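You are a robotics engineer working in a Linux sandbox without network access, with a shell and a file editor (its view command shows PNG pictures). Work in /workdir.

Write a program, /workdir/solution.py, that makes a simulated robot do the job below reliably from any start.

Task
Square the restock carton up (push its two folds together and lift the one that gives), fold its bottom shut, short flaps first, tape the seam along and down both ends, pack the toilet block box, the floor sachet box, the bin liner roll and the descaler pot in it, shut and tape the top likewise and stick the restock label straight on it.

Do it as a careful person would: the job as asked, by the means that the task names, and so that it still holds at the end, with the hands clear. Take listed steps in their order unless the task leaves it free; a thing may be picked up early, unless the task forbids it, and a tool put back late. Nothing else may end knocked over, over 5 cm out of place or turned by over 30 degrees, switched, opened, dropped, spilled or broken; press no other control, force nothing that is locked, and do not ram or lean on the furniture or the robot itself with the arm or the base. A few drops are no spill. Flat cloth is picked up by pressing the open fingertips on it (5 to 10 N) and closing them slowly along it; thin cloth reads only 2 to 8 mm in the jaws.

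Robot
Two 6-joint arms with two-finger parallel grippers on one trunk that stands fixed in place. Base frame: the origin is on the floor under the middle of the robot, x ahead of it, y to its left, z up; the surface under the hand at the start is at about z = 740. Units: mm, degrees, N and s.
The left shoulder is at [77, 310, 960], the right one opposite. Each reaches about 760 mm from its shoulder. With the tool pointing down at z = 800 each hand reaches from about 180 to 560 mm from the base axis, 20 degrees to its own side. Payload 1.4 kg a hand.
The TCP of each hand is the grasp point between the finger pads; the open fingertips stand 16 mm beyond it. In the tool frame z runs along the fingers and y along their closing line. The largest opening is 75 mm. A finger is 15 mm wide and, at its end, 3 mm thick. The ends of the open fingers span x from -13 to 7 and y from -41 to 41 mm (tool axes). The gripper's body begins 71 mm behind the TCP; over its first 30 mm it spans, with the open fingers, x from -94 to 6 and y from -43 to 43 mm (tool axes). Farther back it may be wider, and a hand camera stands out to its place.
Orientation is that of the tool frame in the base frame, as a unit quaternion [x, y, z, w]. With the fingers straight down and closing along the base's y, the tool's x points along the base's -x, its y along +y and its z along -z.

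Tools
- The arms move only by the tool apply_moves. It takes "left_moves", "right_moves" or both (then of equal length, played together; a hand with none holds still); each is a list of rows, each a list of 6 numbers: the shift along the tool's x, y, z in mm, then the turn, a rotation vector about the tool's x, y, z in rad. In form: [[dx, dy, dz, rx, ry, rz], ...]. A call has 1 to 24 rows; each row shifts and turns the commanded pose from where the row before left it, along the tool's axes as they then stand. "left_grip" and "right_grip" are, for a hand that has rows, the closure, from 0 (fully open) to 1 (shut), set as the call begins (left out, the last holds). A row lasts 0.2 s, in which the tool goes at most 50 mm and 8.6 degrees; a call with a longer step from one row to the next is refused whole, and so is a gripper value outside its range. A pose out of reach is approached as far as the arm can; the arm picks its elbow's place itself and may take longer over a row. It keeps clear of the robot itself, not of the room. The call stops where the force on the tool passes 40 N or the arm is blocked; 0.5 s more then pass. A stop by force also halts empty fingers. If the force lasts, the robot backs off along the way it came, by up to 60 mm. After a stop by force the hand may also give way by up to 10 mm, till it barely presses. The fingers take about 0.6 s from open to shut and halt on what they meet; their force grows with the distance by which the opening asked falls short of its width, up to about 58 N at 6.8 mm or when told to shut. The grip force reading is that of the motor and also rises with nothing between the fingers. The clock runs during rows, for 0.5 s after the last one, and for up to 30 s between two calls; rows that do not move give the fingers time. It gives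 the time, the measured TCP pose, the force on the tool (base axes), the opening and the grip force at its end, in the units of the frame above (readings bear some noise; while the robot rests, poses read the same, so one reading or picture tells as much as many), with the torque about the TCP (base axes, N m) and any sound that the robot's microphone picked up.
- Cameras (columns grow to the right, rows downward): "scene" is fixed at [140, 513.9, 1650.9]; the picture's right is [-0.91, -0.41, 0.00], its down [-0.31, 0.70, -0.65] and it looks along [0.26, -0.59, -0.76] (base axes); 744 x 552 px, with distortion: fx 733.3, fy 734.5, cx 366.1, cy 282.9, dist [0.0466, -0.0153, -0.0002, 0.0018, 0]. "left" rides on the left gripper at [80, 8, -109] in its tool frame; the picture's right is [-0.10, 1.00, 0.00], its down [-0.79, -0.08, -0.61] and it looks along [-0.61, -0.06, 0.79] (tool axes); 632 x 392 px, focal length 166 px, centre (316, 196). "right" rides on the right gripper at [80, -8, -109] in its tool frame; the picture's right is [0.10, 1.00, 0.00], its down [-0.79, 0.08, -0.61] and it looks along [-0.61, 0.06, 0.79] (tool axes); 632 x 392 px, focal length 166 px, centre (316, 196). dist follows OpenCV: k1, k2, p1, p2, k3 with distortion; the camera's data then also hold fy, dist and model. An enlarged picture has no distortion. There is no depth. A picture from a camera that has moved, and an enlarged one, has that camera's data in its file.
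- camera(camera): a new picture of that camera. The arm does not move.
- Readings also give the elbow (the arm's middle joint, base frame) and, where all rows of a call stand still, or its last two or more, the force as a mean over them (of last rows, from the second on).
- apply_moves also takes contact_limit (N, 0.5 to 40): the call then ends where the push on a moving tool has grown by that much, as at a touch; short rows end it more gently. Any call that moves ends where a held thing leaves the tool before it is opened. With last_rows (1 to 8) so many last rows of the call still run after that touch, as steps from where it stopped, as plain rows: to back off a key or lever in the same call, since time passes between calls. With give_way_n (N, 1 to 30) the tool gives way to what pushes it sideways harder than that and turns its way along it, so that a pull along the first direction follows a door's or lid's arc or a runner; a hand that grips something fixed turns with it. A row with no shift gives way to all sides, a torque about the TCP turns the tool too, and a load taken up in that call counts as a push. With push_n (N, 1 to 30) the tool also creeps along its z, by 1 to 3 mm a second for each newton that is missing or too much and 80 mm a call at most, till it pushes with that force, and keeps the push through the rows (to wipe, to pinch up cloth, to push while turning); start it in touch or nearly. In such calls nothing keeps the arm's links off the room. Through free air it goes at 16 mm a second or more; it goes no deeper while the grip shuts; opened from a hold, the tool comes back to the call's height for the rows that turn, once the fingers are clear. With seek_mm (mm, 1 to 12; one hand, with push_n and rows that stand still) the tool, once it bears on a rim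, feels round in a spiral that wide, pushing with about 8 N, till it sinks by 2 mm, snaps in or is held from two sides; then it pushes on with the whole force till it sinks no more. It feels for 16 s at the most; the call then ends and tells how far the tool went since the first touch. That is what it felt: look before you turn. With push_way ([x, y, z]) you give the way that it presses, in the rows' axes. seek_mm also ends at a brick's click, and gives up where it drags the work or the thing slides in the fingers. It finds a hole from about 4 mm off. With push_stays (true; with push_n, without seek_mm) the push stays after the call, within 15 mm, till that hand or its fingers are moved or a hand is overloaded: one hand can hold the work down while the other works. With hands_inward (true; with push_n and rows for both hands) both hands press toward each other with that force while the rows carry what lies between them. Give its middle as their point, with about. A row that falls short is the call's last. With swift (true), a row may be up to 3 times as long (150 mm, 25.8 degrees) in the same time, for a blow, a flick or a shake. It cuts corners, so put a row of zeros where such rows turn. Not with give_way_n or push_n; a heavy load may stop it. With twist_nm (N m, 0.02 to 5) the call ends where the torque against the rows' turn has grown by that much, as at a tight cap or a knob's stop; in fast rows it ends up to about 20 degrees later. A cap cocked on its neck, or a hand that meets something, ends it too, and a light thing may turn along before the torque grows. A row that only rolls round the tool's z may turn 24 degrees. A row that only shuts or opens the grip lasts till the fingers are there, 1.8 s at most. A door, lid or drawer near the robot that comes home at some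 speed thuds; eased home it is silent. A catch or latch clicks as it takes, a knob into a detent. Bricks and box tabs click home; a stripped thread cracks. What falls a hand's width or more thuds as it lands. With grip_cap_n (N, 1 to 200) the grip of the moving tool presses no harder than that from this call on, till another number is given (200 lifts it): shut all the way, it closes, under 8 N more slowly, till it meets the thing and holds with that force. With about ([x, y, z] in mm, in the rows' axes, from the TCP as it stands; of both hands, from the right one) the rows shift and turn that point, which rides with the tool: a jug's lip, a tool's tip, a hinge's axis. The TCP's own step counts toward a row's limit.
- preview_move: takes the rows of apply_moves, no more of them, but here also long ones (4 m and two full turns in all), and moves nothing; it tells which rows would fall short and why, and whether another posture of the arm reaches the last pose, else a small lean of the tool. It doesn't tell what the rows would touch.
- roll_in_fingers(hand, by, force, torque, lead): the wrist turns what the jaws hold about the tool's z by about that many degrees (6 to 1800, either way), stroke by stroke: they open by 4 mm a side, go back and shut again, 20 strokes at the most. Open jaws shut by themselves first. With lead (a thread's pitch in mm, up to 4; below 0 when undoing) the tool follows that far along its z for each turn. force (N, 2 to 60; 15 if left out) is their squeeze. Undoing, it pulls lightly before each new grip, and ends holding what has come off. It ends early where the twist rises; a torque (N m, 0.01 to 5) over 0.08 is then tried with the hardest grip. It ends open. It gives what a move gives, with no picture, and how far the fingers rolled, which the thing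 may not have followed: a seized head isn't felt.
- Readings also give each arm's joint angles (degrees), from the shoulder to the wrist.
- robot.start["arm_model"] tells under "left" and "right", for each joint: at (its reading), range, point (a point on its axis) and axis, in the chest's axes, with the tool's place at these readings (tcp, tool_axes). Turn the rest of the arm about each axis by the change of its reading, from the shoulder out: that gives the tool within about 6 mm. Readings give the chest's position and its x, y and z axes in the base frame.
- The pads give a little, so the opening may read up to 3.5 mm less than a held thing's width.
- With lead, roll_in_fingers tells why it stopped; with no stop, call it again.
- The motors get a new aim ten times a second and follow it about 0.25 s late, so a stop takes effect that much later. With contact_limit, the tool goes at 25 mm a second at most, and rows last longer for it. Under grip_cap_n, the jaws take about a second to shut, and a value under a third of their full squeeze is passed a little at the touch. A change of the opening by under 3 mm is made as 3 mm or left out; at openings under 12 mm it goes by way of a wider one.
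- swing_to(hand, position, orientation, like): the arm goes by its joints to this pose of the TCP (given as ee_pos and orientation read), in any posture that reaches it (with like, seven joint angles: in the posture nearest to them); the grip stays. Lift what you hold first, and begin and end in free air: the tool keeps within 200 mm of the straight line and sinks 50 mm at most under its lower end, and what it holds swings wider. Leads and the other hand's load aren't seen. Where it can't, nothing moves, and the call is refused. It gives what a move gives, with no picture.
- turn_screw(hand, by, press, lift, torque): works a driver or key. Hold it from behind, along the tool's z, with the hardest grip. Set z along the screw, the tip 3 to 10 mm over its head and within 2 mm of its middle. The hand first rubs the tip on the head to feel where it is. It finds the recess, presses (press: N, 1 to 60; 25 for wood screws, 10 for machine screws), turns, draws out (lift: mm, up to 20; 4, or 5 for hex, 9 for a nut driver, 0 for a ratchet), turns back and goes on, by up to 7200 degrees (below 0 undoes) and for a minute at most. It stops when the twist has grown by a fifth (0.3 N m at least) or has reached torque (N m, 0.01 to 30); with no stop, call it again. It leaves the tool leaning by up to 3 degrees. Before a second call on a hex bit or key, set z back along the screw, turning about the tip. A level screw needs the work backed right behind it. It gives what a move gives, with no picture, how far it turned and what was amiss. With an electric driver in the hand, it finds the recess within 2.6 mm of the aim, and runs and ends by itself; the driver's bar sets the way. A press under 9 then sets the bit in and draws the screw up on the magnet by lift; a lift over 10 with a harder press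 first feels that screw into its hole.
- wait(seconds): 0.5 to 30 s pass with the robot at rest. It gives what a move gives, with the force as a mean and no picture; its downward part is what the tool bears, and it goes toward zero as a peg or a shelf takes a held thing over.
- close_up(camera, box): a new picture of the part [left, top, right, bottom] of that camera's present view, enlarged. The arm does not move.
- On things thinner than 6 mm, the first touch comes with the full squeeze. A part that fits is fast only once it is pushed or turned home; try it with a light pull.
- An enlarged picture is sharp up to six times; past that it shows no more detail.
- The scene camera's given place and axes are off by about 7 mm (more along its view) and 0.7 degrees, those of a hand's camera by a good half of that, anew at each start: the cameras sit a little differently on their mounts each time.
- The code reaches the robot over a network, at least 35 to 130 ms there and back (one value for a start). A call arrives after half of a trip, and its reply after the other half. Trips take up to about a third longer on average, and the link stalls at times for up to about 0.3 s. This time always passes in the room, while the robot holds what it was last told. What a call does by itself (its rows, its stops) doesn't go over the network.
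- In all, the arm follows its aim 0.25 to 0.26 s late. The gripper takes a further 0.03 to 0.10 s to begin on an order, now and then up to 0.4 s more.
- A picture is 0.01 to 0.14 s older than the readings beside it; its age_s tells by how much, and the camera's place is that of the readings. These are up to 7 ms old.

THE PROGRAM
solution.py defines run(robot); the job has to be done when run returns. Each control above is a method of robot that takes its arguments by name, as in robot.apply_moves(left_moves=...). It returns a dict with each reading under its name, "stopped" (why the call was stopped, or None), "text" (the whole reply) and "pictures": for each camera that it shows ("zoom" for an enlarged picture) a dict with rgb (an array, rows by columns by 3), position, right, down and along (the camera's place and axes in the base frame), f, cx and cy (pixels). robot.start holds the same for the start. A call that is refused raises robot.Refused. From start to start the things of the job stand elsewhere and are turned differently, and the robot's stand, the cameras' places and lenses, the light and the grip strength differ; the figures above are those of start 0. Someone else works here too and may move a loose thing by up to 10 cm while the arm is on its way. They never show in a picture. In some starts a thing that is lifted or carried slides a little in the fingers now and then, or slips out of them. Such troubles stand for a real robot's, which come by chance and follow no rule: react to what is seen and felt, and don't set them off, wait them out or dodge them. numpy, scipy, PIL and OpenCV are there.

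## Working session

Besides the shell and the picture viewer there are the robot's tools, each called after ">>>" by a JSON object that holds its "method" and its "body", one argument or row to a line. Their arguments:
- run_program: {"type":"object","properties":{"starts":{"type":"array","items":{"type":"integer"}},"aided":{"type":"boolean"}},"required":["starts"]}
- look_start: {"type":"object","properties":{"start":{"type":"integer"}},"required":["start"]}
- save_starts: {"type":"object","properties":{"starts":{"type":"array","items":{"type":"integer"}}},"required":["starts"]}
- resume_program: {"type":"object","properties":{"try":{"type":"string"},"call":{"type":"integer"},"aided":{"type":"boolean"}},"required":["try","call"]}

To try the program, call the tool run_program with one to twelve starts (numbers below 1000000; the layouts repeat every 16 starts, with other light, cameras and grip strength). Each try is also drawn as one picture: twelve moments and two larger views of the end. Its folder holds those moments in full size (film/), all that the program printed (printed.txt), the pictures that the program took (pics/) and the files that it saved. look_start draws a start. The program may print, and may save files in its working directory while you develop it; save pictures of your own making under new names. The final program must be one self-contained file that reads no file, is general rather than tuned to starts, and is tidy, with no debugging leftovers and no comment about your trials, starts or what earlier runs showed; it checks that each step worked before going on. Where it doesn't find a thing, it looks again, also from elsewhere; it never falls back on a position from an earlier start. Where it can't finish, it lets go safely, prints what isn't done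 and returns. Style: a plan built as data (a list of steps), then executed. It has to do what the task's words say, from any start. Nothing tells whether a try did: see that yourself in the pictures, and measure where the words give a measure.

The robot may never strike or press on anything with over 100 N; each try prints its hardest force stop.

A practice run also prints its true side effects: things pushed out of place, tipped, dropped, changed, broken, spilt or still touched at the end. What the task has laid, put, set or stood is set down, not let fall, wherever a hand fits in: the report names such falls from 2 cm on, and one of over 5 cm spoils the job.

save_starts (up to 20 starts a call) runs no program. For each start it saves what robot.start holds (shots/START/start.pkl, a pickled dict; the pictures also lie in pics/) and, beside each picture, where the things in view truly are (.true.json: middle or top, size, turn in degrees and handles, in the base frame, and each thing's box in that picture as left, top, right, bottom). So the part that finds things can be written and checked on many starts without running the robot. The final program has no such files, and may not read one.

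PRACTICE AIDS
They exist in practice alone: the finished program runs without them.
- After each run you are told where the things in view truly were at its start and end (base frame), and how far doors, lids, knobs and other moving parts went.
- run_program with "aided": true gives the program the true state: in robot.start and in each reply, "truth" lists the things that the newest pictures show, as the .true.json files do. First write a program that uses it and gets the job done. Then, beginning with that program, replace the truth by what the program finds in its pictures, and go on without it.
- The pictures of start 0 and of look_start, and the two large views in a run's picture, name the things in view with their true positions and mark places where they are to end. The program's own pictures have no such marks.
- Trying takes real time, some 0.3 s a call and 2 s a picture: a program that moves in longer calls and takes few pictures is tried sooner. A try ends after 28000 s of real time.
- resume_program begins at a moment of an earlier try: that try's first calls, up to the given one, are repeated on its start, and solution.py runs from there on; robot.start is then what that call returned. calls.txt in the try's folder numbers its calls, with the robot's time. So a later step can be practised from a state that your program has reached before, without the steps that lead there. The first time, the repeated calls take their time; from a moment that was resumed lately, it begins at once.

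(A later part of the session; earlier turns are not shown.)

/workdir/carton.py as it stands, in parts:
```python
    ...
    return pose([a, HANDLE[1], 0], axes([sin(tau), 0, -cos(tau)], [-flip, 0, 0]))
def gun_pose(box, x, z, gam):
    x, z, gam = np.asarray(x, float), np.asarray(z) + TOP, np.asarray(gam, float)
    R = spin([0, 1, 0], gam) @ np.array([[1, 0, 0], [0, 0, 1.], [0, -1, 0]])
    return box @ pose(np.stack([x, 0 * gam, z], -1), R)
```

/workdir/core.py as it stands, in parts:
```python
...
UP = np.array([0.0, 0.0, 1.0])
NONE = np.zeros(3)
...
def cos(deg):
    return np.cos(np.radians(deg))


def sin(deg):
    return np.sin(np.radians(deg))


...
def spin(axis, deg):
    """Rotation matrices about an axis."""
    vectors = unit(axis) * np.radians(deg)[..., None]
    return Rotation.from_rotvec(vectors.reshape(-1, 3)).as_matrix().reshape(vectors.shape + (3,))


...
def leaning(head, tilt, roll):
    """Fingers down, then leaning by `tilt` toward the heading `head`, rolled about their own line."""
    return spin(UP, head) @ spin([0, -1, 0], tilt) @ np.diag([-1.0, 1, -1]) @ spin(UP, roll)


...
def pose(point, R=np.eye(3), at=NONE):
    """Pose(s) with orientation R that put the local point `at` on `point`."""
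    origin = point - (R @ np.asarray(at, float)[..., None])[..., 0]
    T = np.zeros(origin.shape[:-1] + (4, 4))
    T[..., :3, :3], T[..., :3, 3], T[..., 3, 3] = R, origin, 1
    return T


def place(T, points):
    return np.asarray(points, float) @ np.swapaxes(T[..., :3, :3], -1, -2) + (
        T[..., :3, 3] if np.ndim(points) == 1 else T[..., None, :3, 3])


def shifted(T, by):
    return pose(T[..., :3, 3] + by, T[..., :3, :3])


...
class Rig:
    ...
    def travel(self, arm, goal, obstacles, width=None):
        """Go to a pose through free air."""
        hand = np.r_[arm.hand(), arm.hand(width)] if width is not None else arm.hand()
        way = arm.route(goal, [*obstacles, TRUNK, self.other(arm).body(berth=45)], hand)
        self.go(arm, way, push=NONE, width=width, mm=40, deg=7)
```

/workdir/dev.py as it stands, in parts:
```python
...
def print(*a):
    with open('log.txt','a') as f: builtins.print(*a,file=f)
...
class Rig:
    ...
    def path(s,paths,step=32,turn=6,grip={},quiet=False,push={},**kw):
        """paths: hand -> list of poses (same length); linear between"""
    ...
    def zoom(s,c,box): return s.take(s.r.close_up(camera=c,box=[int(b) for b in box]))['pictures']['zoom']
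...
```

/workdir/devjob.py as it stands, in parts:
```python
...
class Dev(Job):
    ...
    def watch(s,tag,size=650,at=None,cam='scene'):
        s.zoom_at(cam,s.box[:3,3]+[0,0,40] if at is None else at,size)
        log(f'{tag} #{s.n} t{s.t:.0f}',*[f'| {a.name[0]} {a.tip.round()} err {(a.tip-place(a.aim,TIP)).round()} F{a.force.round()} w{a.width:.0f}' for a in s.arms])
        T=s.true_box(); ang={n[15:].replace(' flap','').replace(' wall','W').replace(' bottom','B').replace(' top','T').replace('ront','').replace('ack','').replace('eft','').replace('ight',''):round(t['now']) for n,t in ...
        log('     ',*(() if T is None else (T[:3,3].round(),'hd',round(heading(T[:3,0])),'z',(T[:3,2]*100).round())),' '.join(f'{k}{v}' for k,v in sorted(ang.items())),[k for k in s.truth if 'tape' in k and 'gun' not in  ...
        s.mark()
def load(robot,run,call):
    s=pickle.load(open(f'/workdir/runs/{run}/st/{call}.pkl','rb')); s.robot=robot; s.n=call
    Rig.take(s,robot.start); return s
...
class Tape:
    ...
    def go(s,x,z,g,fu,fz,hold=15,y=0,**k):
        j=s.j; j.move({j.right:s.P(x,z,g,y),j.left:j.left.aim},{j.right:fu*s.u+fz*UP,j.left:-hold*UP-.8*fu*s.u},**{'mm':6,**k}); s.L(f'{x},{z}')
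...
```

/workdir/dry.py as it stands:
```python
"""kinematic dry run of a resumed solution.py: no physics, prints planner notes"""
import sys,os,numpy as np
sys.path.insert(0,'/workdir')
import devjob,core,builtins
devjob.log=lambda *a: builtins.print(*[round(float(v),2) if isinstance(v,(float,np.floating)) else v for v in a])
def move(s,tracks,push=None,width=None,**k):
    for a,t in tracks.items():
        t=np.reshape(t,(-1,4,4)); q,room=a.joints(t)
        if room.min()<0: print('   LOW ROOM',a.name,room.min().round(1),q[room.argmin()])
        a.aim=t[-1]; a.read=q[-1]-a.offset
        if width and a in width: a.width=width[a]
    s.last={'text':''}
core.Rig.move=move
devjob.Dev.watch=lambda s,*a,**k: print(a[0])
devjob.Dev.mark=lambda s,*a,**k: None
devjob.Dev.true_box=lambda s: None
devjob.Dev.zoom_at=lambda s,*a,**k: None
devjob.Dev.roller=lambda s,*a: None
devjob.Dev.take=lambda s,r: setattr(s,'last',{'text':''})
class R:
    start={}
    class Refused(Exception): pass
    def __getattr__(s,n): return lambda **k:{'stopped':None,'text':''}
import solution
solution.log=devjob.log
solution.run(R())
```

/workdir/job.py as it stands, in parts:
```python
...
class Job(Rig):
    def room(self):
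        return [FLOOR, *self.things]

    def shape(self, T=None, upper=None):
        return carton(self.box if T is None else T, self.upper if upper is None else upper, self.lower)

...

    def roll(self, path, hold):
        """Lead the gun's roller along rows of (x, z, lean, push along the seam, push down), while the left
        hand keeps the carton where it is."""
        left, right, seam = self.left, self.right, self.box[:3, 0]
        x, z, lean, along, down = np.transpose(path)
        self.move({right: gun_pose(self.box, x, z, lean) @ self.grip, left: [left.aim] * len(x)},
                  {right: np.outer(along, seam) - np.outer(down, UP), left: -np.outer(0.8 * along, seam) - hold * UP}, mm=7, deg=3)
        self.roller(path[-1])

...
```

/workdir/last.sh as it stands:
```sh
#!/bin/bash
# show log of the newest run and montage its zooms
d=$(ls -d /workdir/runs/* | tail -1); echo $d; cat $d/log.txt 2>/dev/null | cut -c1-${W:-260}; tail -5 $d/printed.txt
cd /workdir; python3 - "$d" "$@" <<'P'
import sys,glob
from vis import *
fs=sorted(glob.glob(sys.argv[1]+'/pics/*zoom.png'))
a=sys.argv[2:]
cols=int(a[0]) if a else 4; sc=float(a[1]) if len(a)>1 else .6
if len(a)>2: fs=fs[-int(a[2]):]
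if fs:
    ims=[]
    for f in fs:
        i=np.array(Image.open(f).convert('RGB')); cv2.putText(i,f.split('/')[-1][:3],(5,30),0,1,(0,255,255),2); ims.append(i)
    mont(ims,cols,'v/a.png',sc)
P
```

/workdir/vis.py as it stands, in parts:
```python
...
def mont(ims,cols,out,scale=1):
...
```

>>> {"method": "resume_program", "body": {
  "try": "029_start0",
  "call": 97,
  "aided": true
}}

```text
start 0: the program ran to its end; ended at 314 s after 69 calls; force stops 0; side effects: tape gun is still touched; picture: runs/045_start0/film.png
truly, at the start (base frame, mm): restock carton middle [420.0, -135.0, 742.0], turned -90.0 degrees; toilet block box middle [415.0, 100.0, 760.0], turned 28.0 degrees; restock carton inside top [375.0, -135.0, 828.0], turned -90.0 degrees; floor sachet box middle [458.0, 237.0, 758.0], turned 58.0 degrees; bin liner roll middle [613.0, -26.0, 758.0], turned -118.0 degrees; descaler pot middle [323.0, 236.0, 760.0], turned -176.0 degrees; restock label middle [595.0, 115.0, 815.0], turned -90.0 degrees; restock carton back bottom flap middle [326.0, -305.0, 752.0], turned to 0.0 degrees (shut 90.0, open 0.0); red tape gun middle [449.0, -571.0, 769.0], turned 10.0 degrees; restock carton back wall middle [420.0, -305.0, 752.0], turned to 178.0 degrees (shut 90.0, open 0.0); restock carton back top flap middle [514.0, -305.0, 752.0], turned to 0.0 degrees (shut 90.0, open 0.0); restock carton front bottom flap middle [326.0, -135.0, 742.0], turned to 0.0 degrees (shut 90.0, open 0.0)
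truly, at the end (base frame, mm): restock carton middle [381.0, -209.0, 876.0], turned -42.0 degrees; toilet block box middle [415.0, 100.0, 760.0], turned 28.0 degrees; restock carton inside top [440.0, -145.0, 921.0], turned -42.0 degrees; floor sachet box middle [458.0, 237.0, 758.0], turned 58.0 degrees; bin liner roll middle [615.0, -26.0, 758.0], turned -116.0 degrees; descaler pot middle [323.0, 236.0, 760.0], turned -176.0 degrees; restock label middle [595.0, 115.0, 815.0], turned -90.0 degrees; red tape gun middle [298.0, -29.0, 1118.0], turned -56.0 degrees; restock carton left bottom flap middle [382.0, -94.0, 923.0], turned to 89.9 degrees (shut 90.0, open 0.0); restock carton left wall middle [351.0, -64.0, 876.0], turned to 88.6 degrees (shut 90.0, open 0.0); restock carton front bottom flap middle [410.0, -177.0, 927.0], turned to 90.2 degrees (shut 90.0, open 0.0); restock carton back bottom flap middle [472.0, -116.0, 927.0], turned to 90.2 degrees (shut 90.0, open 0.0); restock carton back wall middle [501.0, -84.0, 876.0], turned to 91.4 degrees (shut 90.0, open 0.0); restock carton left top flap middle [351.0, -64.0, 787.0], turned to 0.4 degrees (shut 90.0, open 0.0); restock carton right bottom flap middle [500.0, -199.0, 923.0], turned to 89.9 degrees (shut 90.0, open 0.0); label feeder middle [621.0, 115.0, 777.0], turned -90.0 degrees
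truly, parts that move: restock carton back bottom flap turns from 90 (shut) to 0 (open) degrees: 0 at the start, -1.4 to 90.2 on the way, 90.2 at the end; restock carton back wall turns from 90 (shut) to 0 (open) degrees: 178 at the start, 89.9 to 178 on the way, 91.4 at the end; restock carton back top flap turns from 90 (shut) to 0 (open) degrees: 0 at the start, -1.5 to 1.8 on the way, 0.4 at the end; restock carton front bottom flap turns from 90 (shut) to 0 (open) degrees: 0 at the start, -1.4 to 90.3 on the way, 90.2 at the end; restock carton left bottom flap turns from 90 (shut) to 0 (open) degrees: 64.8 at the start, 64.8 to 97.3 on the way, 89.9 at the end; restock carton right bottom flap turns from 90 (shut) to 0 (open) degrees: 78.9 at the start, 78.9 to 97.8 on the way, 89.9 at the end; restock carton left wall turns from 90 (shut) to 0 (open) degrees: 88.3 at the start, 88.3 to 90.1 on the way, 88.6 at the end; restock carton right wall turns from 90 (shut) to 0 (open) degrees: 88.3 at the start, 88.3 to 90.1 on the way, 88.6 at the end
```

```bash
cd /workdir; ./last.sh 2 .9 2 | tail -34
```

```text
   bend a long flap left 14 score 0.28 z [ 0.6 -0.6 -0.5] x [-0.4  0.3 -0.9]
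bent #125 t223 | l [400. -59. 946.] err [ 0.  2. -1.] F[ 0. -0.  7.] w3 | r [ 476. -213.  932.] err [-0.  1.  0.] F[ 4.  1. 12.] w0
      [ 443. -144.  876.] hd 137 z [   0.    0. -100.] bB71 bW91 fB90 lB90 lT0 lW89 rB90 rT0 rW89 
free #129 t228 | l [ 364.  -24. 1000.] err [-0. -1.  1.] F[ 4. -4.  0.] w30 | r [ 475. -213.  932.] err [-0.  1.  0.] F[ 3.  1. 13.] w0
      [ 442. -145.  876.] hd 137 z [  -0.   -0. -100.] bB34 bW92 fB90 fT0 lB90 lW88 rB90 rT0 rW88 
   hold the flaps left 14 score 1.17 z [ 0.4 -0.3 -0.9] x [-0.6  0.6 -0.5]
far shut #132 t237 | l [383. -82. 935.] err [4. 6. 4.] F[ 2.  0. 17.] w44 | r [ 475. -214.  932.] err [-1. -0.  0.] F[ 2.  1. 12.] w0
      [ 441. -146.  876.] hd 137 z [   0.    0. -100.] bB89 bW92 fB90 lB90 lT0 lW88 rB90 rT0 rW88 
held #135 t239 | l [382. -82. 933.] err [3. 6. 3.] F[-1.  2. 19.] w44 | r [ 473. -214.  967.] err [-3. -0. -5.] F[-4. -1. -3.] w0
      [ 441. -146.  876.] hd 137 z [   0.    0. -100.] bB89 bW91 fB90 lB90 lT0 lW89 rB90 rT0 rW89 
== mark 135 held
   take the tape gun right 10 score 0.66 z [ 0.2  0.1 -1. ] x [0.9 0.4 0.2]
  >> 143 264.8 ['heard: rip']
(-131.0, -12.0, 85.0, 5.0, -0.7) #143 roller [-131.4    1.9  -12.7] err [-0.4  1.9 -0.7] gam 85 tilt [0.4 0.5] F [-3.5 -0.1 -7.4] w 21.8 L [86.  -6.3 57.2]
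(-114.0, 10.0, 90.0, 0.5, 0.5) #144 roller [-106.1    1.6   13.7] err [7.9 1.6 3.7] gam 89 tilt [-0.2  0.1] F [-7.9 -3.4  0.5] w 21.8 L [86.7 -5.3 56.7]
  >> 145 272.6 ['heard: rip, rip, rip, rip']
(10.0, 10.0, 95.0, 0.5, 7.0) #145 roller [ 9.4  1.6 10.8] err [-0.6  1.6  0.8] gam 95 tilt [0.3 0.1] F [-2.8 -0.3  3.5] w 21.8 L [86.1 -4.4 57.5]
   hold the carton left 7635 score 1.57 z [-0.1 -0.6 -0.8] x [-0.6  0.7 -0.4]
  >> 151 286.3 ['heard: rip, rip, rip, rip']
  >> 152 288.8 ['heard: rip']
(114.0, 10.0, 130.0, 0.5, 1.0) #152 roller [120.6  -0.3  10.9] err [ 6.6 -0.3  0.9] gam 129 tilt [-0.7  0.1] F [-1.   2.1 -1.7] w 21.8 L [ 99.5 -59.3  57.9]
(133.0, -10.0, 138.0, 0.0, 0.0) #153 roller [137.7  -1.7  -8.2] err [ 4.7 -1.7  1.8] gam 137 tilt [-0.2 -0.5] F [ 0.2 -0.6 -1.9] w 21.8 L [ 99.7 -59.3  57.4]
  >> 154 292.6 ['heard: rip']
(131.0, -10.0, 140.0, -5.0, 0.0) #154 roller [132.1  -1.2  -6.1] err [ 1.1 -1.2  3.9] gam 140 tilt [-0.1 -0.1] F [ 2.3 -0.2 -1. ] w 21.8 L [101.4 -59.   57.2]
(131.0, -55.0, 140.0, -5.0, 0.5) #155 roller [129.9 -22.5  -3.9] err [ -1.1 -22.5  51.1] gam 143 tilt [-0.9 -6.2] F [8.  1.  8.6] w 21.8 L [101.6 -60.3  57.1]
down #156 t295 | l [407. -33. 933.] err [-1.  1.  2.] F[ 3. -1. 10.] w0 | r [ 260.   45. 1070.] err [-1.  7. 46.] F[-7.  5.  9.] w22
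      [ 441. -146.  876.] hd 137 z [   0.    0. -100.] bB90 bT1 bW91 fB90 lB90 lT0 lW89 rB90 
(132.7, -55.0, 133.0, -5.0, 0.0) #157 roller [129.2 -25.6  -1.8] err [ -3.5 -25.6  53.2] gam 135 tilt [-0.7 -7.4] F [8.  2.2 1.5] w 21.8 L [101.6 -60.4  57. ]
(136.1, -55.0, 126.0, -5.0, 0.0) #158 roller [128.  -27.6   0. ] err [ -8.1 -27.6  55. ] gam 128 tilt [ 0.5 -8.4] F [7.2 0.5 2.5] w 21.8 L [101.6 -60.4  57. ]
(139.2, -55.0, 119.0, -5.0, 0.0) #159 roller [126.7 -30.1   1.5] err [-12.5 -30.1  56.5] gam 121 tilt [ 1.1 -8.7] F [ 6.9 -0.7  1.7] w 21.8 L [101.7 -60.4  57.1]
(142.0, -55.0, 112.0, -5.0, 0.0) #160 roller [126.2 -32.7   2.3] err [-15.8 -32.7  57.3] gam 115 tilt [ 1.6 -9.2] F [ 5.5 -1.   1.6] w 21.8 L [101.6 -60.5  57.1]
(165.0, 35.0, 115.0, 0.0, 0.0) #162 roller [168.3   0.   37.7] err [3.3 0.  2.7] gam 114 tilt [-0.3 -0.5] F [ 0.8  0.6 -7. ] w 21.8 L [ 99.2 -60.4  58.9]
done #166 t314 | l [335. 246. 989.] err [ 0. -2.  1.] F[ 2. -1.  3.] w0 | r [ 289.    9. 1158.] err [-2. -1.  4.] F[-1.  1. -6.] w22
      [ 440. -146.  876.] hd 137 z [  -0.    0. -100.] bB90 bW91 fB90 lB90 lT0 lW89 rB90 
```

View /workdir/v/a.png

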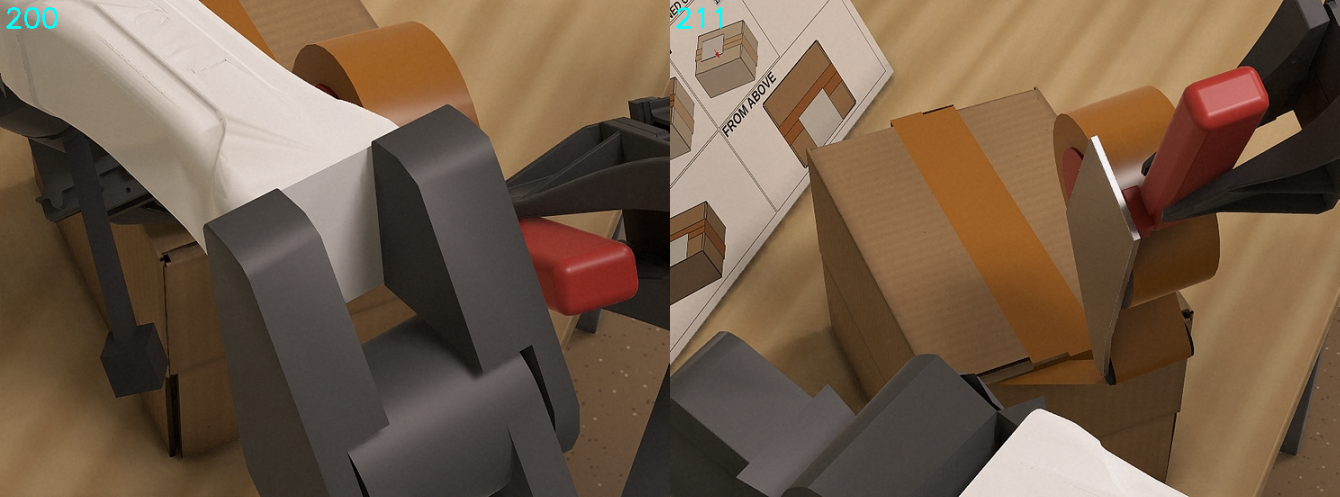

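```bash
cd /workdir && cat > solution.py <<'E'
import sys; sys.path.insert(0,'/workdir')
from devjob import *
@guard
def run(robot):
    j=load(robot,'045_start0',153); R=j.right
    def see(t): j.watch(t,130,place(R.now,R.point)+10*UP,cam='right')
    see('corner')
    j.roll([(134,-20,145,0,0)],10); j.roll([(133,-20,145,-4,0)],10); see('pressed')
    j.roll([(133,-30,145,-4,0.5)],10); j.roll([(133,-40,145,-4,0.5)],10);  see('lower'); j.roll([(133,-55,145,-4,0.5)],10); see('down')
    for lean in (138,130,122,114,106):
        j.roll([(max(133, 122 + 12 * cos(lean) + 28.6 * sin(lean)), -55, lean, -5, 0)], 10)
        if 'snap' in j.last['text']: break
    see('cut')
E
```

```text
(no output)
```

>>> {"method": "resume_program", "body": {
  "try": "045_start0",
  "call": 153,
  "aided": true
}}

```text
start 0: the program ran to its end; ended at 304 s after 15 calls; force stops 0; side effects: restock carton back bottom is still touched; tape gun is still touched; picture: runs/046_start0/film.png
truly, at the start (base frame, mm): restock carton middle [420.0, -135.0, 742.0], turned -90.0 degrees; toilet block box middle [415.0, 100.0, 760.0], turned 28.0 degrees; restock carton inside top [375.0, -135.0, 828.0], turned -90.0 degrees; floor sachet box middle [458.0, 237.0, 758.0], turned 58.0 degrees; bin liner roll middle [613.0, -26.0, 758.0], turned -118.0 degrees; descaler pot middle [323.0, 236.0, 760.0], turned -176.0 degrees; restock label middle [595.0, 115.0, 815.0], turned -90.0 degrees; restock carton back bottom flap middle [326.0, -305.0, 752.0], turned to 0.0 degrees (shut 90.0, open 0.0); red tape gun middle [449.0, -571.0, 769.0], turned 10.0 degrees; restock carton back wall middle [420.0, -305.0, 752.0], turned to 178.0 degrees (shut 90.0, open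 0.0); restock carton back top flap middle [514.0, -305.0, 752.0], turned to 0.0 degrees (shut 90.0, open 0.0); restock carton front bottom flap middle [326.0, -135.0, 742.0], turned to 0.0 degrees (shut 90.0, open 0.0)
truly, at the end (base frame, mm): restock carton middle [381.0, -209.0, 876.0], turned -42.0 degrees; toilet block box middle [415.0, 100.0, 760.0], turned 28.0 degrees; floor sachet box middle [458.0, 237.0, 758.0], turned 58.0 degrees; bin liner roll middle [615.0, -26.0, 758.0], turned -116.0 degrees; descaler pot middle [323.0, 236.0, 760.0], turned -176.0 degrees; restock label middle [595.0, 115.0, 815.0], turned -90.0 degrees; restock carton left bottom flap middle [383.0, -94.0, 923.0], turned to 89.9 degrees (shut 90.0, open 0.0); red tape gun middle [347.0, -58.0, 1080.0], turned -32.0 degrees; restock carton left wall middle [351.0, -64.0, 876.0], turned to 88.6 degrees (shut 90.0, open 0.0); restock carton back bottom flap middle [472.0, -115.0, 927.0], turned to 90.2 degrees (shut 90.0, open 0.0); restock carton back wall middle [501.0, -83.0, 876.0], turned to 91.4 degrees (shut 90.0, open 0.0); restock carton front bottom flap middle [410.0, -177.0, 927.0], turned to 90.2 degrees (shut 90.0, open 0.0); restock carton left top flap middle [352.0, -64.0, 786.0], turned to 0.4 degrees (shut 90.0, open 0.0); restock carton back top flap middle [501.0, -84.0, 783.0], turned to 0.6 degrees (shut 90.0, open 0.0); restock carton right bottom flap middle [500.0, -199.0, 923.0], turned to 89.9 degrees (shut 90.0, open 0.0); restock carton front top flap middle [382.0, -208.0, 783.0], turned to 1.5 degrees (shut 90.0, open 0.0)
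truly, parts that move: restock carton back bottom flap turns from 90 (shut) to 0 (open) degrees: 0 at the start, -1.4 to 90.2 on the way, 90.2 at the end; restock carton back wall turns from 90 (shut) to 0 (open) degrees: 178 at the start, 89.9 to 178 on the way, 91.4 at the end; restock carton back top flap turns from 90 (shut) to 0 (open) degrees: 0 at the start, -1.5 to 1.8 on the way, 0.6 at the end; restock carton front bottom flap turns from 90 (shut) to 0 (open) degrees: 0 at the start, -1.4 to 90.3 on the way, 90.2 at the end; restock carton left bottom flap turns from 90 (shut) to 0 (open) degrees: 64.8 at the start, 64.8 to 97.3 on the way, 89.9 at the end; restock carton right bottom flap turns from 90 (shut) to 0 (open) degrees: 78.9 at the start, 78.9 to 97.8 on the way, 89.9 at the end; restock carton left wall turns from 90 (shut) to 0 (open) degrees: 88.3 at the start, 88.3 to 90.1 on the way, 88.6 at the end; restock carton right wall turns from 90 (shut) to 0 (open) degrees: 88.3 at the start, 88.3 to 90.1 on the way, 88.6 at the end
```

```bash
cd /workdir; ./last.sh 2 1 5 | grep -v "^     " | tail -34
```

```text
/workdir/runs/046_start0
corner #154 t292 | l [408. -35. 934.] err [-0. -1.  2.] F[-5.  3.  8.] w0 | r [ 261.   37. 1077.] err [-2.  2.  3.] F[ 0. -1. -1.] w22
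  >> 155 293.2 ['heard: rip']
(134.0, -20.0, 145.0, 0.0, 0.0) #155 roller [137.   -3.9  -9.9] err [ 3.  -3.9 10.1] gam 145 tilt [-0.4 -1.1] F [ 0.1 -0.1  0.5] w 21.8 L [ 99.6 -59.4  57.4]
(133.0, -20.0, 145.0, -4.0, 0.0) #156 roller [132.9  -4.3  -8. ] err [-0.1 -4.3 12. ] gam 145 tilt [ 0.  -1.5] F [ 7.3 -1.4 -2.9] w 21.8 L [100.9 -59.   57.3]
pressed #157 t294 | l [407. -34. 934.] err [-1. -0.  2.] F[ 3. -2. 12.] w0 | r [ 249.   49. 1059.] err [-0.  1. 11.] F[-4.  6. -3.] w22
(133.0, -30.0, 145.0, -4.0, 0.5) #158 roller [132.6  -8.4  -7. ] err [-0.4 -8.4 23. ] gam 146 tilt [ 0.  -2.9] F [5.2 0.8 3.9] w 21.8 L [101.  -59.7  57.3]
(133.0, -40.0, 145.0, -4.0, 0.5) #159 roller [132.2 -13.1  -6.6] err [ -0.8 -13.1  33.4] gam 146 tilt [-0.3 -4. ] F [6.  0.7 6.6] w 21.8 L [100.9 -59.7  57.3]
lower #160 t296 | l [407. -34. 934.] err [-1.  0.  2.] F[ 2. -1. 12.] w0 | r [ 250.   51. 1058.] err [ 0.  4. 31.] F[-5.  4.  7.] w22
(133.0, -55.0, 145.0, -4.0, 0.5) #161 roller [132.4 -19.8  -7.1] err [ -0.6 -19.8  47.9] gam 148 tilt [-1.1 -5.3] F [6.  2.2 8.6] w 21.8 L [100.9 -59.9  57.3]
down #162 t297 | l [407. -34. 934.] err [-1.  0.  2.] F[ 3. -1. 11.] w0 | r [ 249.   55. 1055.] err [-1.  7. 42.] F[-6.  2.  9.] w22
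(133.0, -55.0, 138.0, -5.0, 0.0) #163 roller [130.7 -22.4  -3.9] err [ -2.3 -22.4  51.1] gam 140 tilt [-0.9 -6.4] F [ 9.8 -0.3  3.9] w 21.8 L [101.3 -59.9  57.3]
(136.2, -55.0, 130.0, -5.0, 0.0) #164 roller [129.1 -25.   -0.9] err [ -7.  -25.   54.1] gam 132 tilt [ 0.2 -7.8] F [8.1 1.5 0. ] w 21.8 L [101.4 -60.2  57.1]
(139.9, -55.0, 122.0, -5.0, 0.0) #165 roller [127.7 -28.6   1.2] err [-12.2 -28.6  56.2] gam 124 tilt [ 1.1 -8.7] F [ 5.7  1.6 -1.7] w 21.8 L [101.4 -60.4  57.1]
(143.2, -55.0, 114.0, -5.0, 0.0) #166 roller [126.3 -31.2   2.3] err [-16.9 -31.2  57.3] gam 117 tilt [ 1.4 -9. ] F [ 6.   0.8 -1.9] w 21.8 L [101.4 -60.4  57.1]
  >> 167 304.1 ['heard: rip']
(146.2, -55.0, 106.0, -5.0, 0.0) #167 roller [125.6 -35.3   3.7] err [-20.6 -35.3  58.7] gam 109 tilt [ 2.  -9.8] F [ 5.   1.9 -2. ] w 21.8 L [101.4 -60.4  57.1]
cut #168 t304 | l [407. -33. 933.] err [-1.  1.  2.] F[ 3. -2. 13.] w0 | r [ 337.  -28. 1126.] err [10. -5. 57.] F[-5.  2. -2.] w22
```

View /workdir/v/a.png

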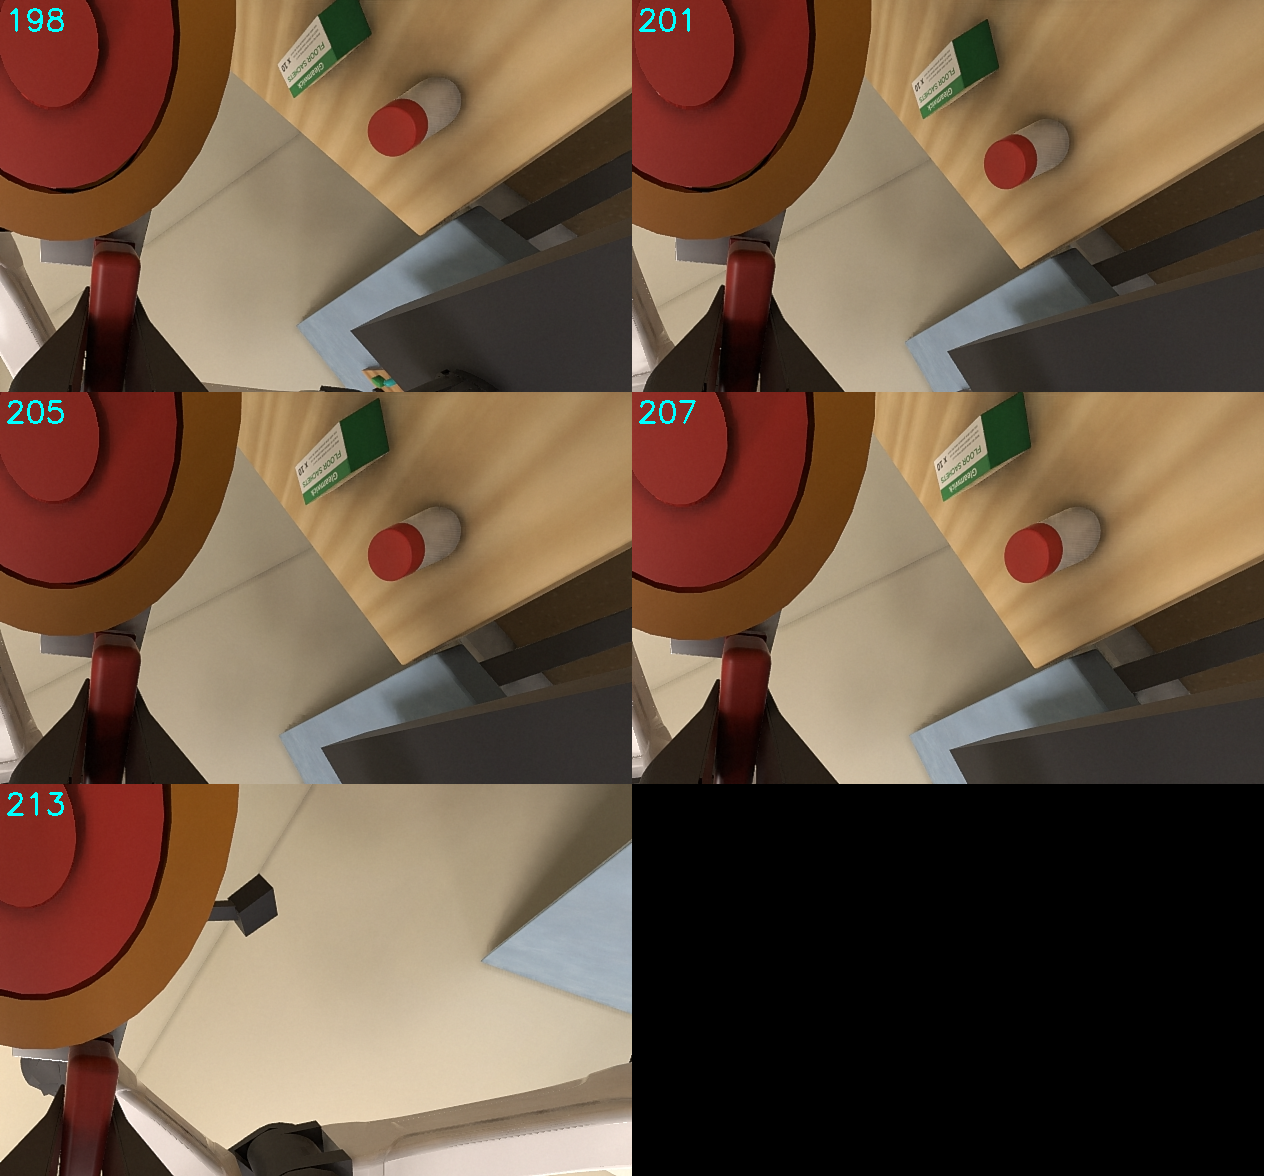

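```bash
cd /workdir && ls runs/00[1-9]*/pics/*zoom.png | head -40; ls runs/019_start0/pics runs/020_start0/pics | head -40
```

```text
runs/002_start0/pics/001_zoom.png
runs/002_start0/pics/002_zoom.png
runs/002_start0/pics/003_zoom.png
runs/002_start0/pics/004_zoom.png
runs/002_start0/pics/005_zoom.png
runs/002_start0/pics/006_zoom.png
runs/002_start0/pics/007_zoom.png
runs/002_start0/pics/008_zoom.png
runs/002_start0/pics/009_zoom.png
runs/002_start0/pics/010_zoom.png
runs/004_start0/pics/003_zoom.png
runs/004_start0/pics/004_zoom.png
runs/004_start0/pics/005_zoom.png
runs/004_start0/pics/008_zoom.png
runs/004_start0/pics/012_zoom.png
runs/004_start0/pics/015_zoom.png
runs/004_start0/pics/039_zoom.png
runs/004_start0/pics/041_zoom.png
runs/004_start0/pics/046_zoom.png
runs/005_start0/pics/005_zoom.png
runs/005_start0/pics/007_zoom.png
runs/005_start0/pics/010_zoom.png
runs/005_start0/pics/012_zoom.png
runs/005_start0/pics/014_zoom.png
runs/005_start0/pics/017_zoom.png
runs/005_start0/pics/019_zoom.png
runs/005_start0/pics/021_zoom.png
runs/005_start0/pics/024_zoom.png
runs/005_start0/pics/027_zoom.png
runs/006_start0/pics/005_zoom.png
runs/006_start0/pics/006_zoom.png
runs/006_start0/pics/007_zoom.png
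runs/006_start0/pics/008_zoom.png
runs/006_start0/pics/011_zoom.png
runs/006_start0/pics/015_zoom.png
runs/006_start0/pics/018_zoom.png
runs/006_start0/pics/023_zoom.png
runs/006_start0/pics/026_zoom.png
runs/006_start0/pics/030_zoom.png
runs/006_start0/pics/033_zoom.png
runs/019_start0/pics:
000_left.json
000_left.png
000_right.json
000_right.png
000_scene.json
000_scene.png
003_zoom.json
003_zoom.png
007_zoom.json
007_zoom.png
009_zoom.json
009_zoom.png
013_zoom.json
013_zoom.png
014_zoom.json
014_zoom.png
015_right.json
015_right.png

runs/020_start0/pics:
000_left.json
000_left.png
000_right.json
000_right.png
000_scene.json
000_scene.png
008_zoom.json
008_zoom.png
```

```bash
cd /workdir && python3 -c "
from vis import *
import glob
fs=sorted(glob.glob('runs/004_start0/pics/*zoom.png'))[:6]+sorted(glob.glob('runs/019_start0/pics/*zoom.png'))+sorted(glob.glob('runs/020_start0/pics/*zoom.png'))
print(fs)
mont(fs,3,'v/a.png',.8)"
```

```text
['runs/004_start0/pics/003_zoom.png', 'runs/004_start0/pics/004_zoom.png', 'runs/004_start0/pics/005_zoom.png', 'runs/004_start0/pics/008_zoom.png', 'runs/004_start0/pics/012_zoom.png', 'runs/004_start0/pics/015_zoom.png', 'runs/019_start0/pics/003_zoom.png', 'runs/019_start0/pics/007_zoom.png', 'runs/019_start0/pics/009_zoom.png', 'runs/019_start0/pics/013_zoom.png', 'runs/019_start0/pics/014_zoom.png', 'runs/020_start0/pics/008_zoom.png']
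```

View /workdir/v/a.png

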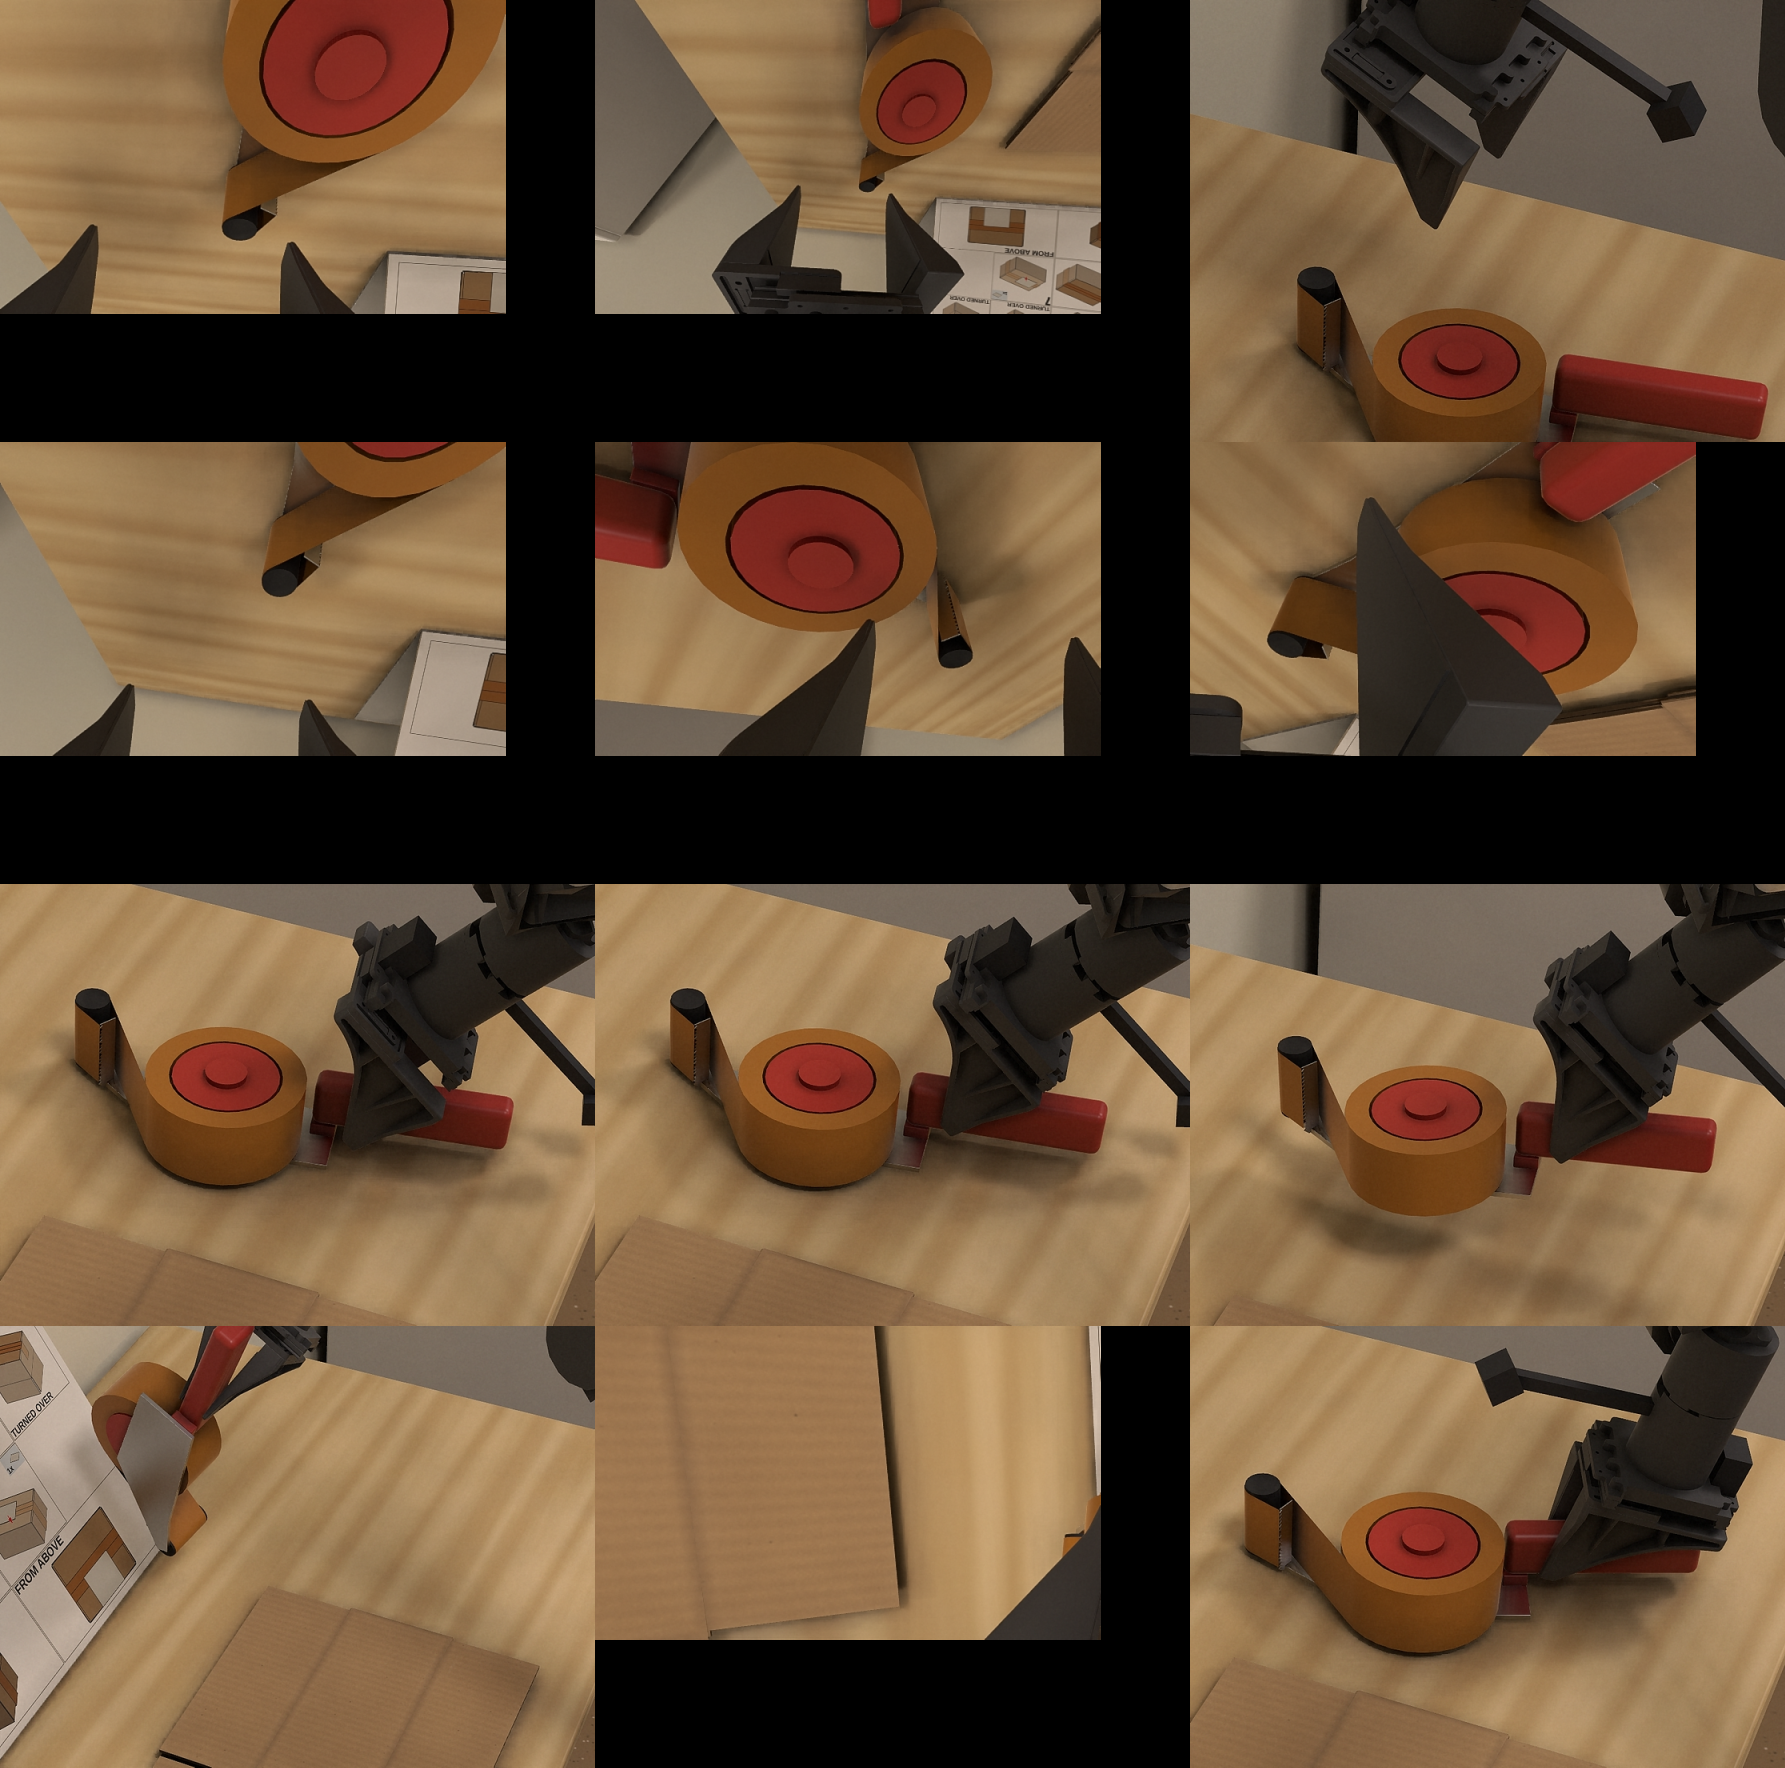

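```bash
cd /workdir && python3 - <<'E'
s=open('carton.py').read()
s=s.replace("def gun_pose(box, x, z, gam):","def gun_pose(box, x, z, gam, cant=0):").replace("    R = spin([0, 1, 0], gam) @","    R = spin(UP, cant) @ spin([0, 1, 0], gam) @")
open('carton.py','w').write(s)
s=open('job.py').read()
s=s.replace("def roll(self, path, hold):","def roll(self, path, hold, cant=0):").replace("gun_pose(self.box, x, z, lean) @","gun_pose(self.box, x, z, lean, cant) @")
open('job.py','w').write(s)
E
cat > solution.py <<'E'
import sys; sys.path.insert(0,'/workdir')
from devjob import *
@guard
def run(robot):
    j=load(robot,'045_start0',153); R=j.right
    def see(t): j.watch(t,250,place(R.now,R.point),cam='left')
    j.roll([(144,-8,145,0,0),(144,-18,155,0,0)],10,3); j.roll([(136,-18,155,0,0)],10,3); j.roll([(134,-18,155,-5,0)],10,3); see('pressed')
    for z in (-30,-42,-56): j.roll([(134,z,155,-5,0.5)],10,3)
    see('down')
    for lean in (145,135,127,120,113,106):
        j.roll([(max(136, 122 + 12 * cos(lean) + 28.6 * sin(lean)), -56, lean, -5, 0)], 10)
        if 'snap' in j.last['text']: break
    see('cut')
    j.roll([(140, -55, lean, 0, 0), (160, -50, 125, 0, 0), (165, 35, 115, 0, 0)], 5)
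    L=j.left; j.go(L, L.aim, push=NONE); j.go(L, shifted(L.aim, 40 * UP), mm=10)
    j.travel(j.left,pose([330,250,1000],leaning(-20,20,0)),j.room()+j.shape())
    j.watch('done',400)
E
python3 dry.py
```

```text
pressed
down
cut
done
```

>>> {"method": "resume_program", "body": {
  "try": "045_start0",
  "call": 153,
  "aided": true
}}

```text
start 0: the program ran to its end; ended at 316 s after 17 calls; force stops 0; side effects: tape gun is still touched; picture: runs/047_start0/film.png
truly, at the start (base frame, mm): restock carton middle [420.0, -135.0, 742.0], turned -90.0 degrees; toilet block box middle [415.0, 100.0, 760.0], turned 28.0 degrees; restock carton inside top [375.0, -135.0, 828.0], turned -90.0 degrees; floor sachet box middle [458.0, 237.0, 758.0], turned 58.0 degrees; bin liner roll middle [613.0, -26.0, 758.0], turned -118.0 degrees; descaler pot middle [323.0, 236.0, 760.0], turned -176.0 degrees; restock label middle [595.0, 115.0, 815.0], turned -90.0 degrees; restock carton back bottom flap middle [326.0, -305.0, 752.0], turned to 0.0 degrees (shut 90.0, open 0.0); red tape gun middle [449.0, -571.0, 769.0], turned 10.0 degrees; restock carton back wall middle [420.0, -305.0, 752.0], turned to 178.0 degrees (shut 90.0, open 0.0); restock carton back top flap middle [514.0, -305.0, 752.0], turned to 0.0 degrees (shut 90.0, open 0.0); restock carton front bottom flap middle [326.0, -135.0, 742.0], turned to 0.0 degrees (shut 90.0, open 0.0)
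truly, at the end (base frame, mm): restock carton middle [395.0, -213.0, 876.0], turned -38.0 degrees; toilet block box middle [415.0, 100.0, 760.0], turned 28.0 degrees; restock carton inside top [449.0, -145.0, 921.0], turned -38.0 degrees; floor sachet box middle [458.0, 237.0, 758.0], turned 58.0 degrees; bin liner roll middle [615.0, -26.0, 758.0], turned -116.0 degrees; descaler pot middle [323.0, 236.0, 760.0], turned -176.0 degrees; restock label middle [595.0, 115.0, 815.0], turned -90.0 degrees; red tape gun middle [303.0, -23.0, 1115.0], turned -40.0 degrees; restock carton left bottom flap middle [388.0, -98.0, 923.0], turned to 89.9 degrees (shut 90.0, open 0.0); restock carton left wall middle [354.0, -71.0, 876.0], turned to 88.6 degrees (shut 90.0, open 0.0); restock carton front bottom flap middle [422.0, -179.0, 927.0], turned to 90.2 degrees (shut 90.0, open 0.0); restock carton back bottom flap middle [479.0, -113.0, 927.0], turned to 90.2 degrees (shut 90.0, open 0.0); restock carton back wall middle [505.0, -79.0, 876.0], turned to 91.4 degrees (shut 90.0, open 0.0); restock carton left top flap middle [354.0, -71.0, 787.0], turned to 0.4 degrees (shut 90.0, open 0.0); restock carton right bottom flap middle [513.0, -193.0, 923.0], turned to 89.9 degrees (shut 90.0, open 0.0); label feeder middle [621.0, 115.0, 777.0], turned -90.0 degrees
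truly, parts that move: restock carton back bottom flap turns from 90 (shut) to 0 (open) degrees: 0 at the start, 0 to 90.2 on the way, 90.2 at the end; restock carton back wall turns from 90 (shut) to 0 (open) degrees: 178 at the start, 91.4 to 178 on the way, 91.4 at the end; restock carton back top flap turns from 90 (shut) to 0 (open) degrees: 0 at the start, -1.4 to 0 on the way, -1.2 at the end; restock carton front bottom flap turns from 90 (shut) to 0 (open) degrees: 0 at the start, 0 to 90.3 on the way, 90.2 at the end; restock carton left bottom flap turns from 90 (shut) to 0 (open) degrees: 90 at the start, 89.9 to 90 on the way, 89.9 at the end; restock carton left wall turns from 90 (shut) to 0 (open) degrees: 88.6 at the start, 88.6 to 88.6 on the way, 88.6 at the end; restock carton left top flap turns from 90 (shut) to 0 (open) degrees: 0.4 at the start, 0.4 to 0.4 on the way, 0.4 at the end; restock carton right bottom flap turns from 90 (shut) to 0 (open) degrees: 90 at the start, 89.9 to 90 on the way, 89.9 at the end
```

```bash
cd /workdir; ./last.sh 2 1 4 | grep -v "^     " | tail -34
```

```text
/workdir/runs/047_start0
(144.0, -18.0, 155.0, 0.0, 0.0) #154 roller [148.1   0.5 -18.6] err [ 4.1  0.5 -0.6] gam 154 tilt [-3.2 -0.1] F [-1.4 -0.2 -0.9] w 21.8 L [ 99.6 -59.4  57.4]
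(136.0, -18.0, 155.0, 0.0, 0.0) #155 roller [140.5  -0.5 -16.5] err [ 4.5 -0.5  1.5] gam 154 tilt [-3.2 -0.5] F [ 4.6 -4.1 -4.7] w 21.8 L [ 99.6 -59.4  57.4]
  >> 156 296.4 ['heard: rip']
(134.0, -18.0, 155.0, -5.0, 0.0) #156 roller [128.2   3.7 -12.6] err [-5.8  3.7  5.4] gam 155 tilt [-2. -0.] F [ 6.5 -4.3 -4.3] w 21.8 L [100.9 -59.3  57.4]
pressed #157 t296 | l [407. -34. 934.] err [-1.  0.  2.] F[ 6. -3. 10.] w0 | r [ 229.   53. 1027.] err [ 3. -4.  4.] F[-2.  8. -4.] w22
(134.0, -30.0, 155.0, -5.0, 0.5) #158 roller [127.6   2.9 -23.6] err [-6.4  2.9  6.4] gam 156 tilt [-2.2  0.1] F [ 5.1  0.2 -2.6] w 21.8 L [100.2 -58.7  57.3]
  >> 159 298.4 ['heard: rip']
(134.0, -42.0, 155.0, -5.0, 0.5) #159 roller [127.6   2.9 -34.8] err [-6.4  2.9  7.2] gam 156 tilt [-2.3  0.2] F [4.3 0.4 0.4] w 21.8 L [100.2 -58.7  57.2]
(134.0, -56.0, 155.0, -5.0, 0.5) #160 roller [127.6   3.1 -49.4] err [-6.4  3.1  6.6] gam 156 tilt [-2.3  0.2] F [4.6 0.5 0.1] w 21.8 L [100.2 -58.7  57.2]
down #161 t300 | l [407. -35. 933.] err [-1. -1.  2.] F[ 2. -2. 11.] w0 | r [229.  54. 988.] err [ 2. -3.  2.] F[-4.  3.  0.] w22
(136.0, -56.0, 145.0, -5.0, 0.0) #162 roller [129.6   3.  -49.5] err [-6.4  3.   6.5] gam 146 tilt [ 0.5 -0.2] F [ 4.7  0.4 -7.8] w 21.8 L [100.2 -58.7  57.2]
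(136.0, -56.0, 135.0, -5.0, 0.0) #163 roller [129.2   1.8 -47.8] err [-6.8  1.8  8.2] gam 136 tilt [ 0.6 -0.4] F [ 6.5 -0.7 -6.2] w 21.8 L [100.2 -58.7  57.2]
  >> 164 304.0 ['heard: snap']
(137.6, -56.0, 127.0, -5.0, 0.0) #164 roller [129.4  -0.2 -47. ] err [-8.2 -0.2  9. ] gam 128 tilt [ 0.6 -0.9] F [ 6.8 -1.2 -6.2] w 21.8 L [100.2 -58.9  57.2]
cut #165 t304 | l [407. -35. 934.] err [-1. -1.  2.] F[ 1. -1. 11.] w0 | r [ 285.   13. 1055.] err [ 2. -4.  7.] F[-4.  6. -6.] w22
(165.0, 35.0, 115.0, 0.0, 0.0) #166 roller [167.9   0.7  36.5] err [2.9 0.7 1.5] gam 115 tilt [-0.4 -0.2] F [ 0.1  0.4 -7.5] w 21.8 L [ 97.9 -59.   58.9]
done #170 t316 | l [334. 247. 989.] err [-1. -1.  1.] F[ 5. -0.  3.] w0 | r [ 288.   10. 1156.] err [-2. -0.  3.] F[-2.  0. -6.] w22
```

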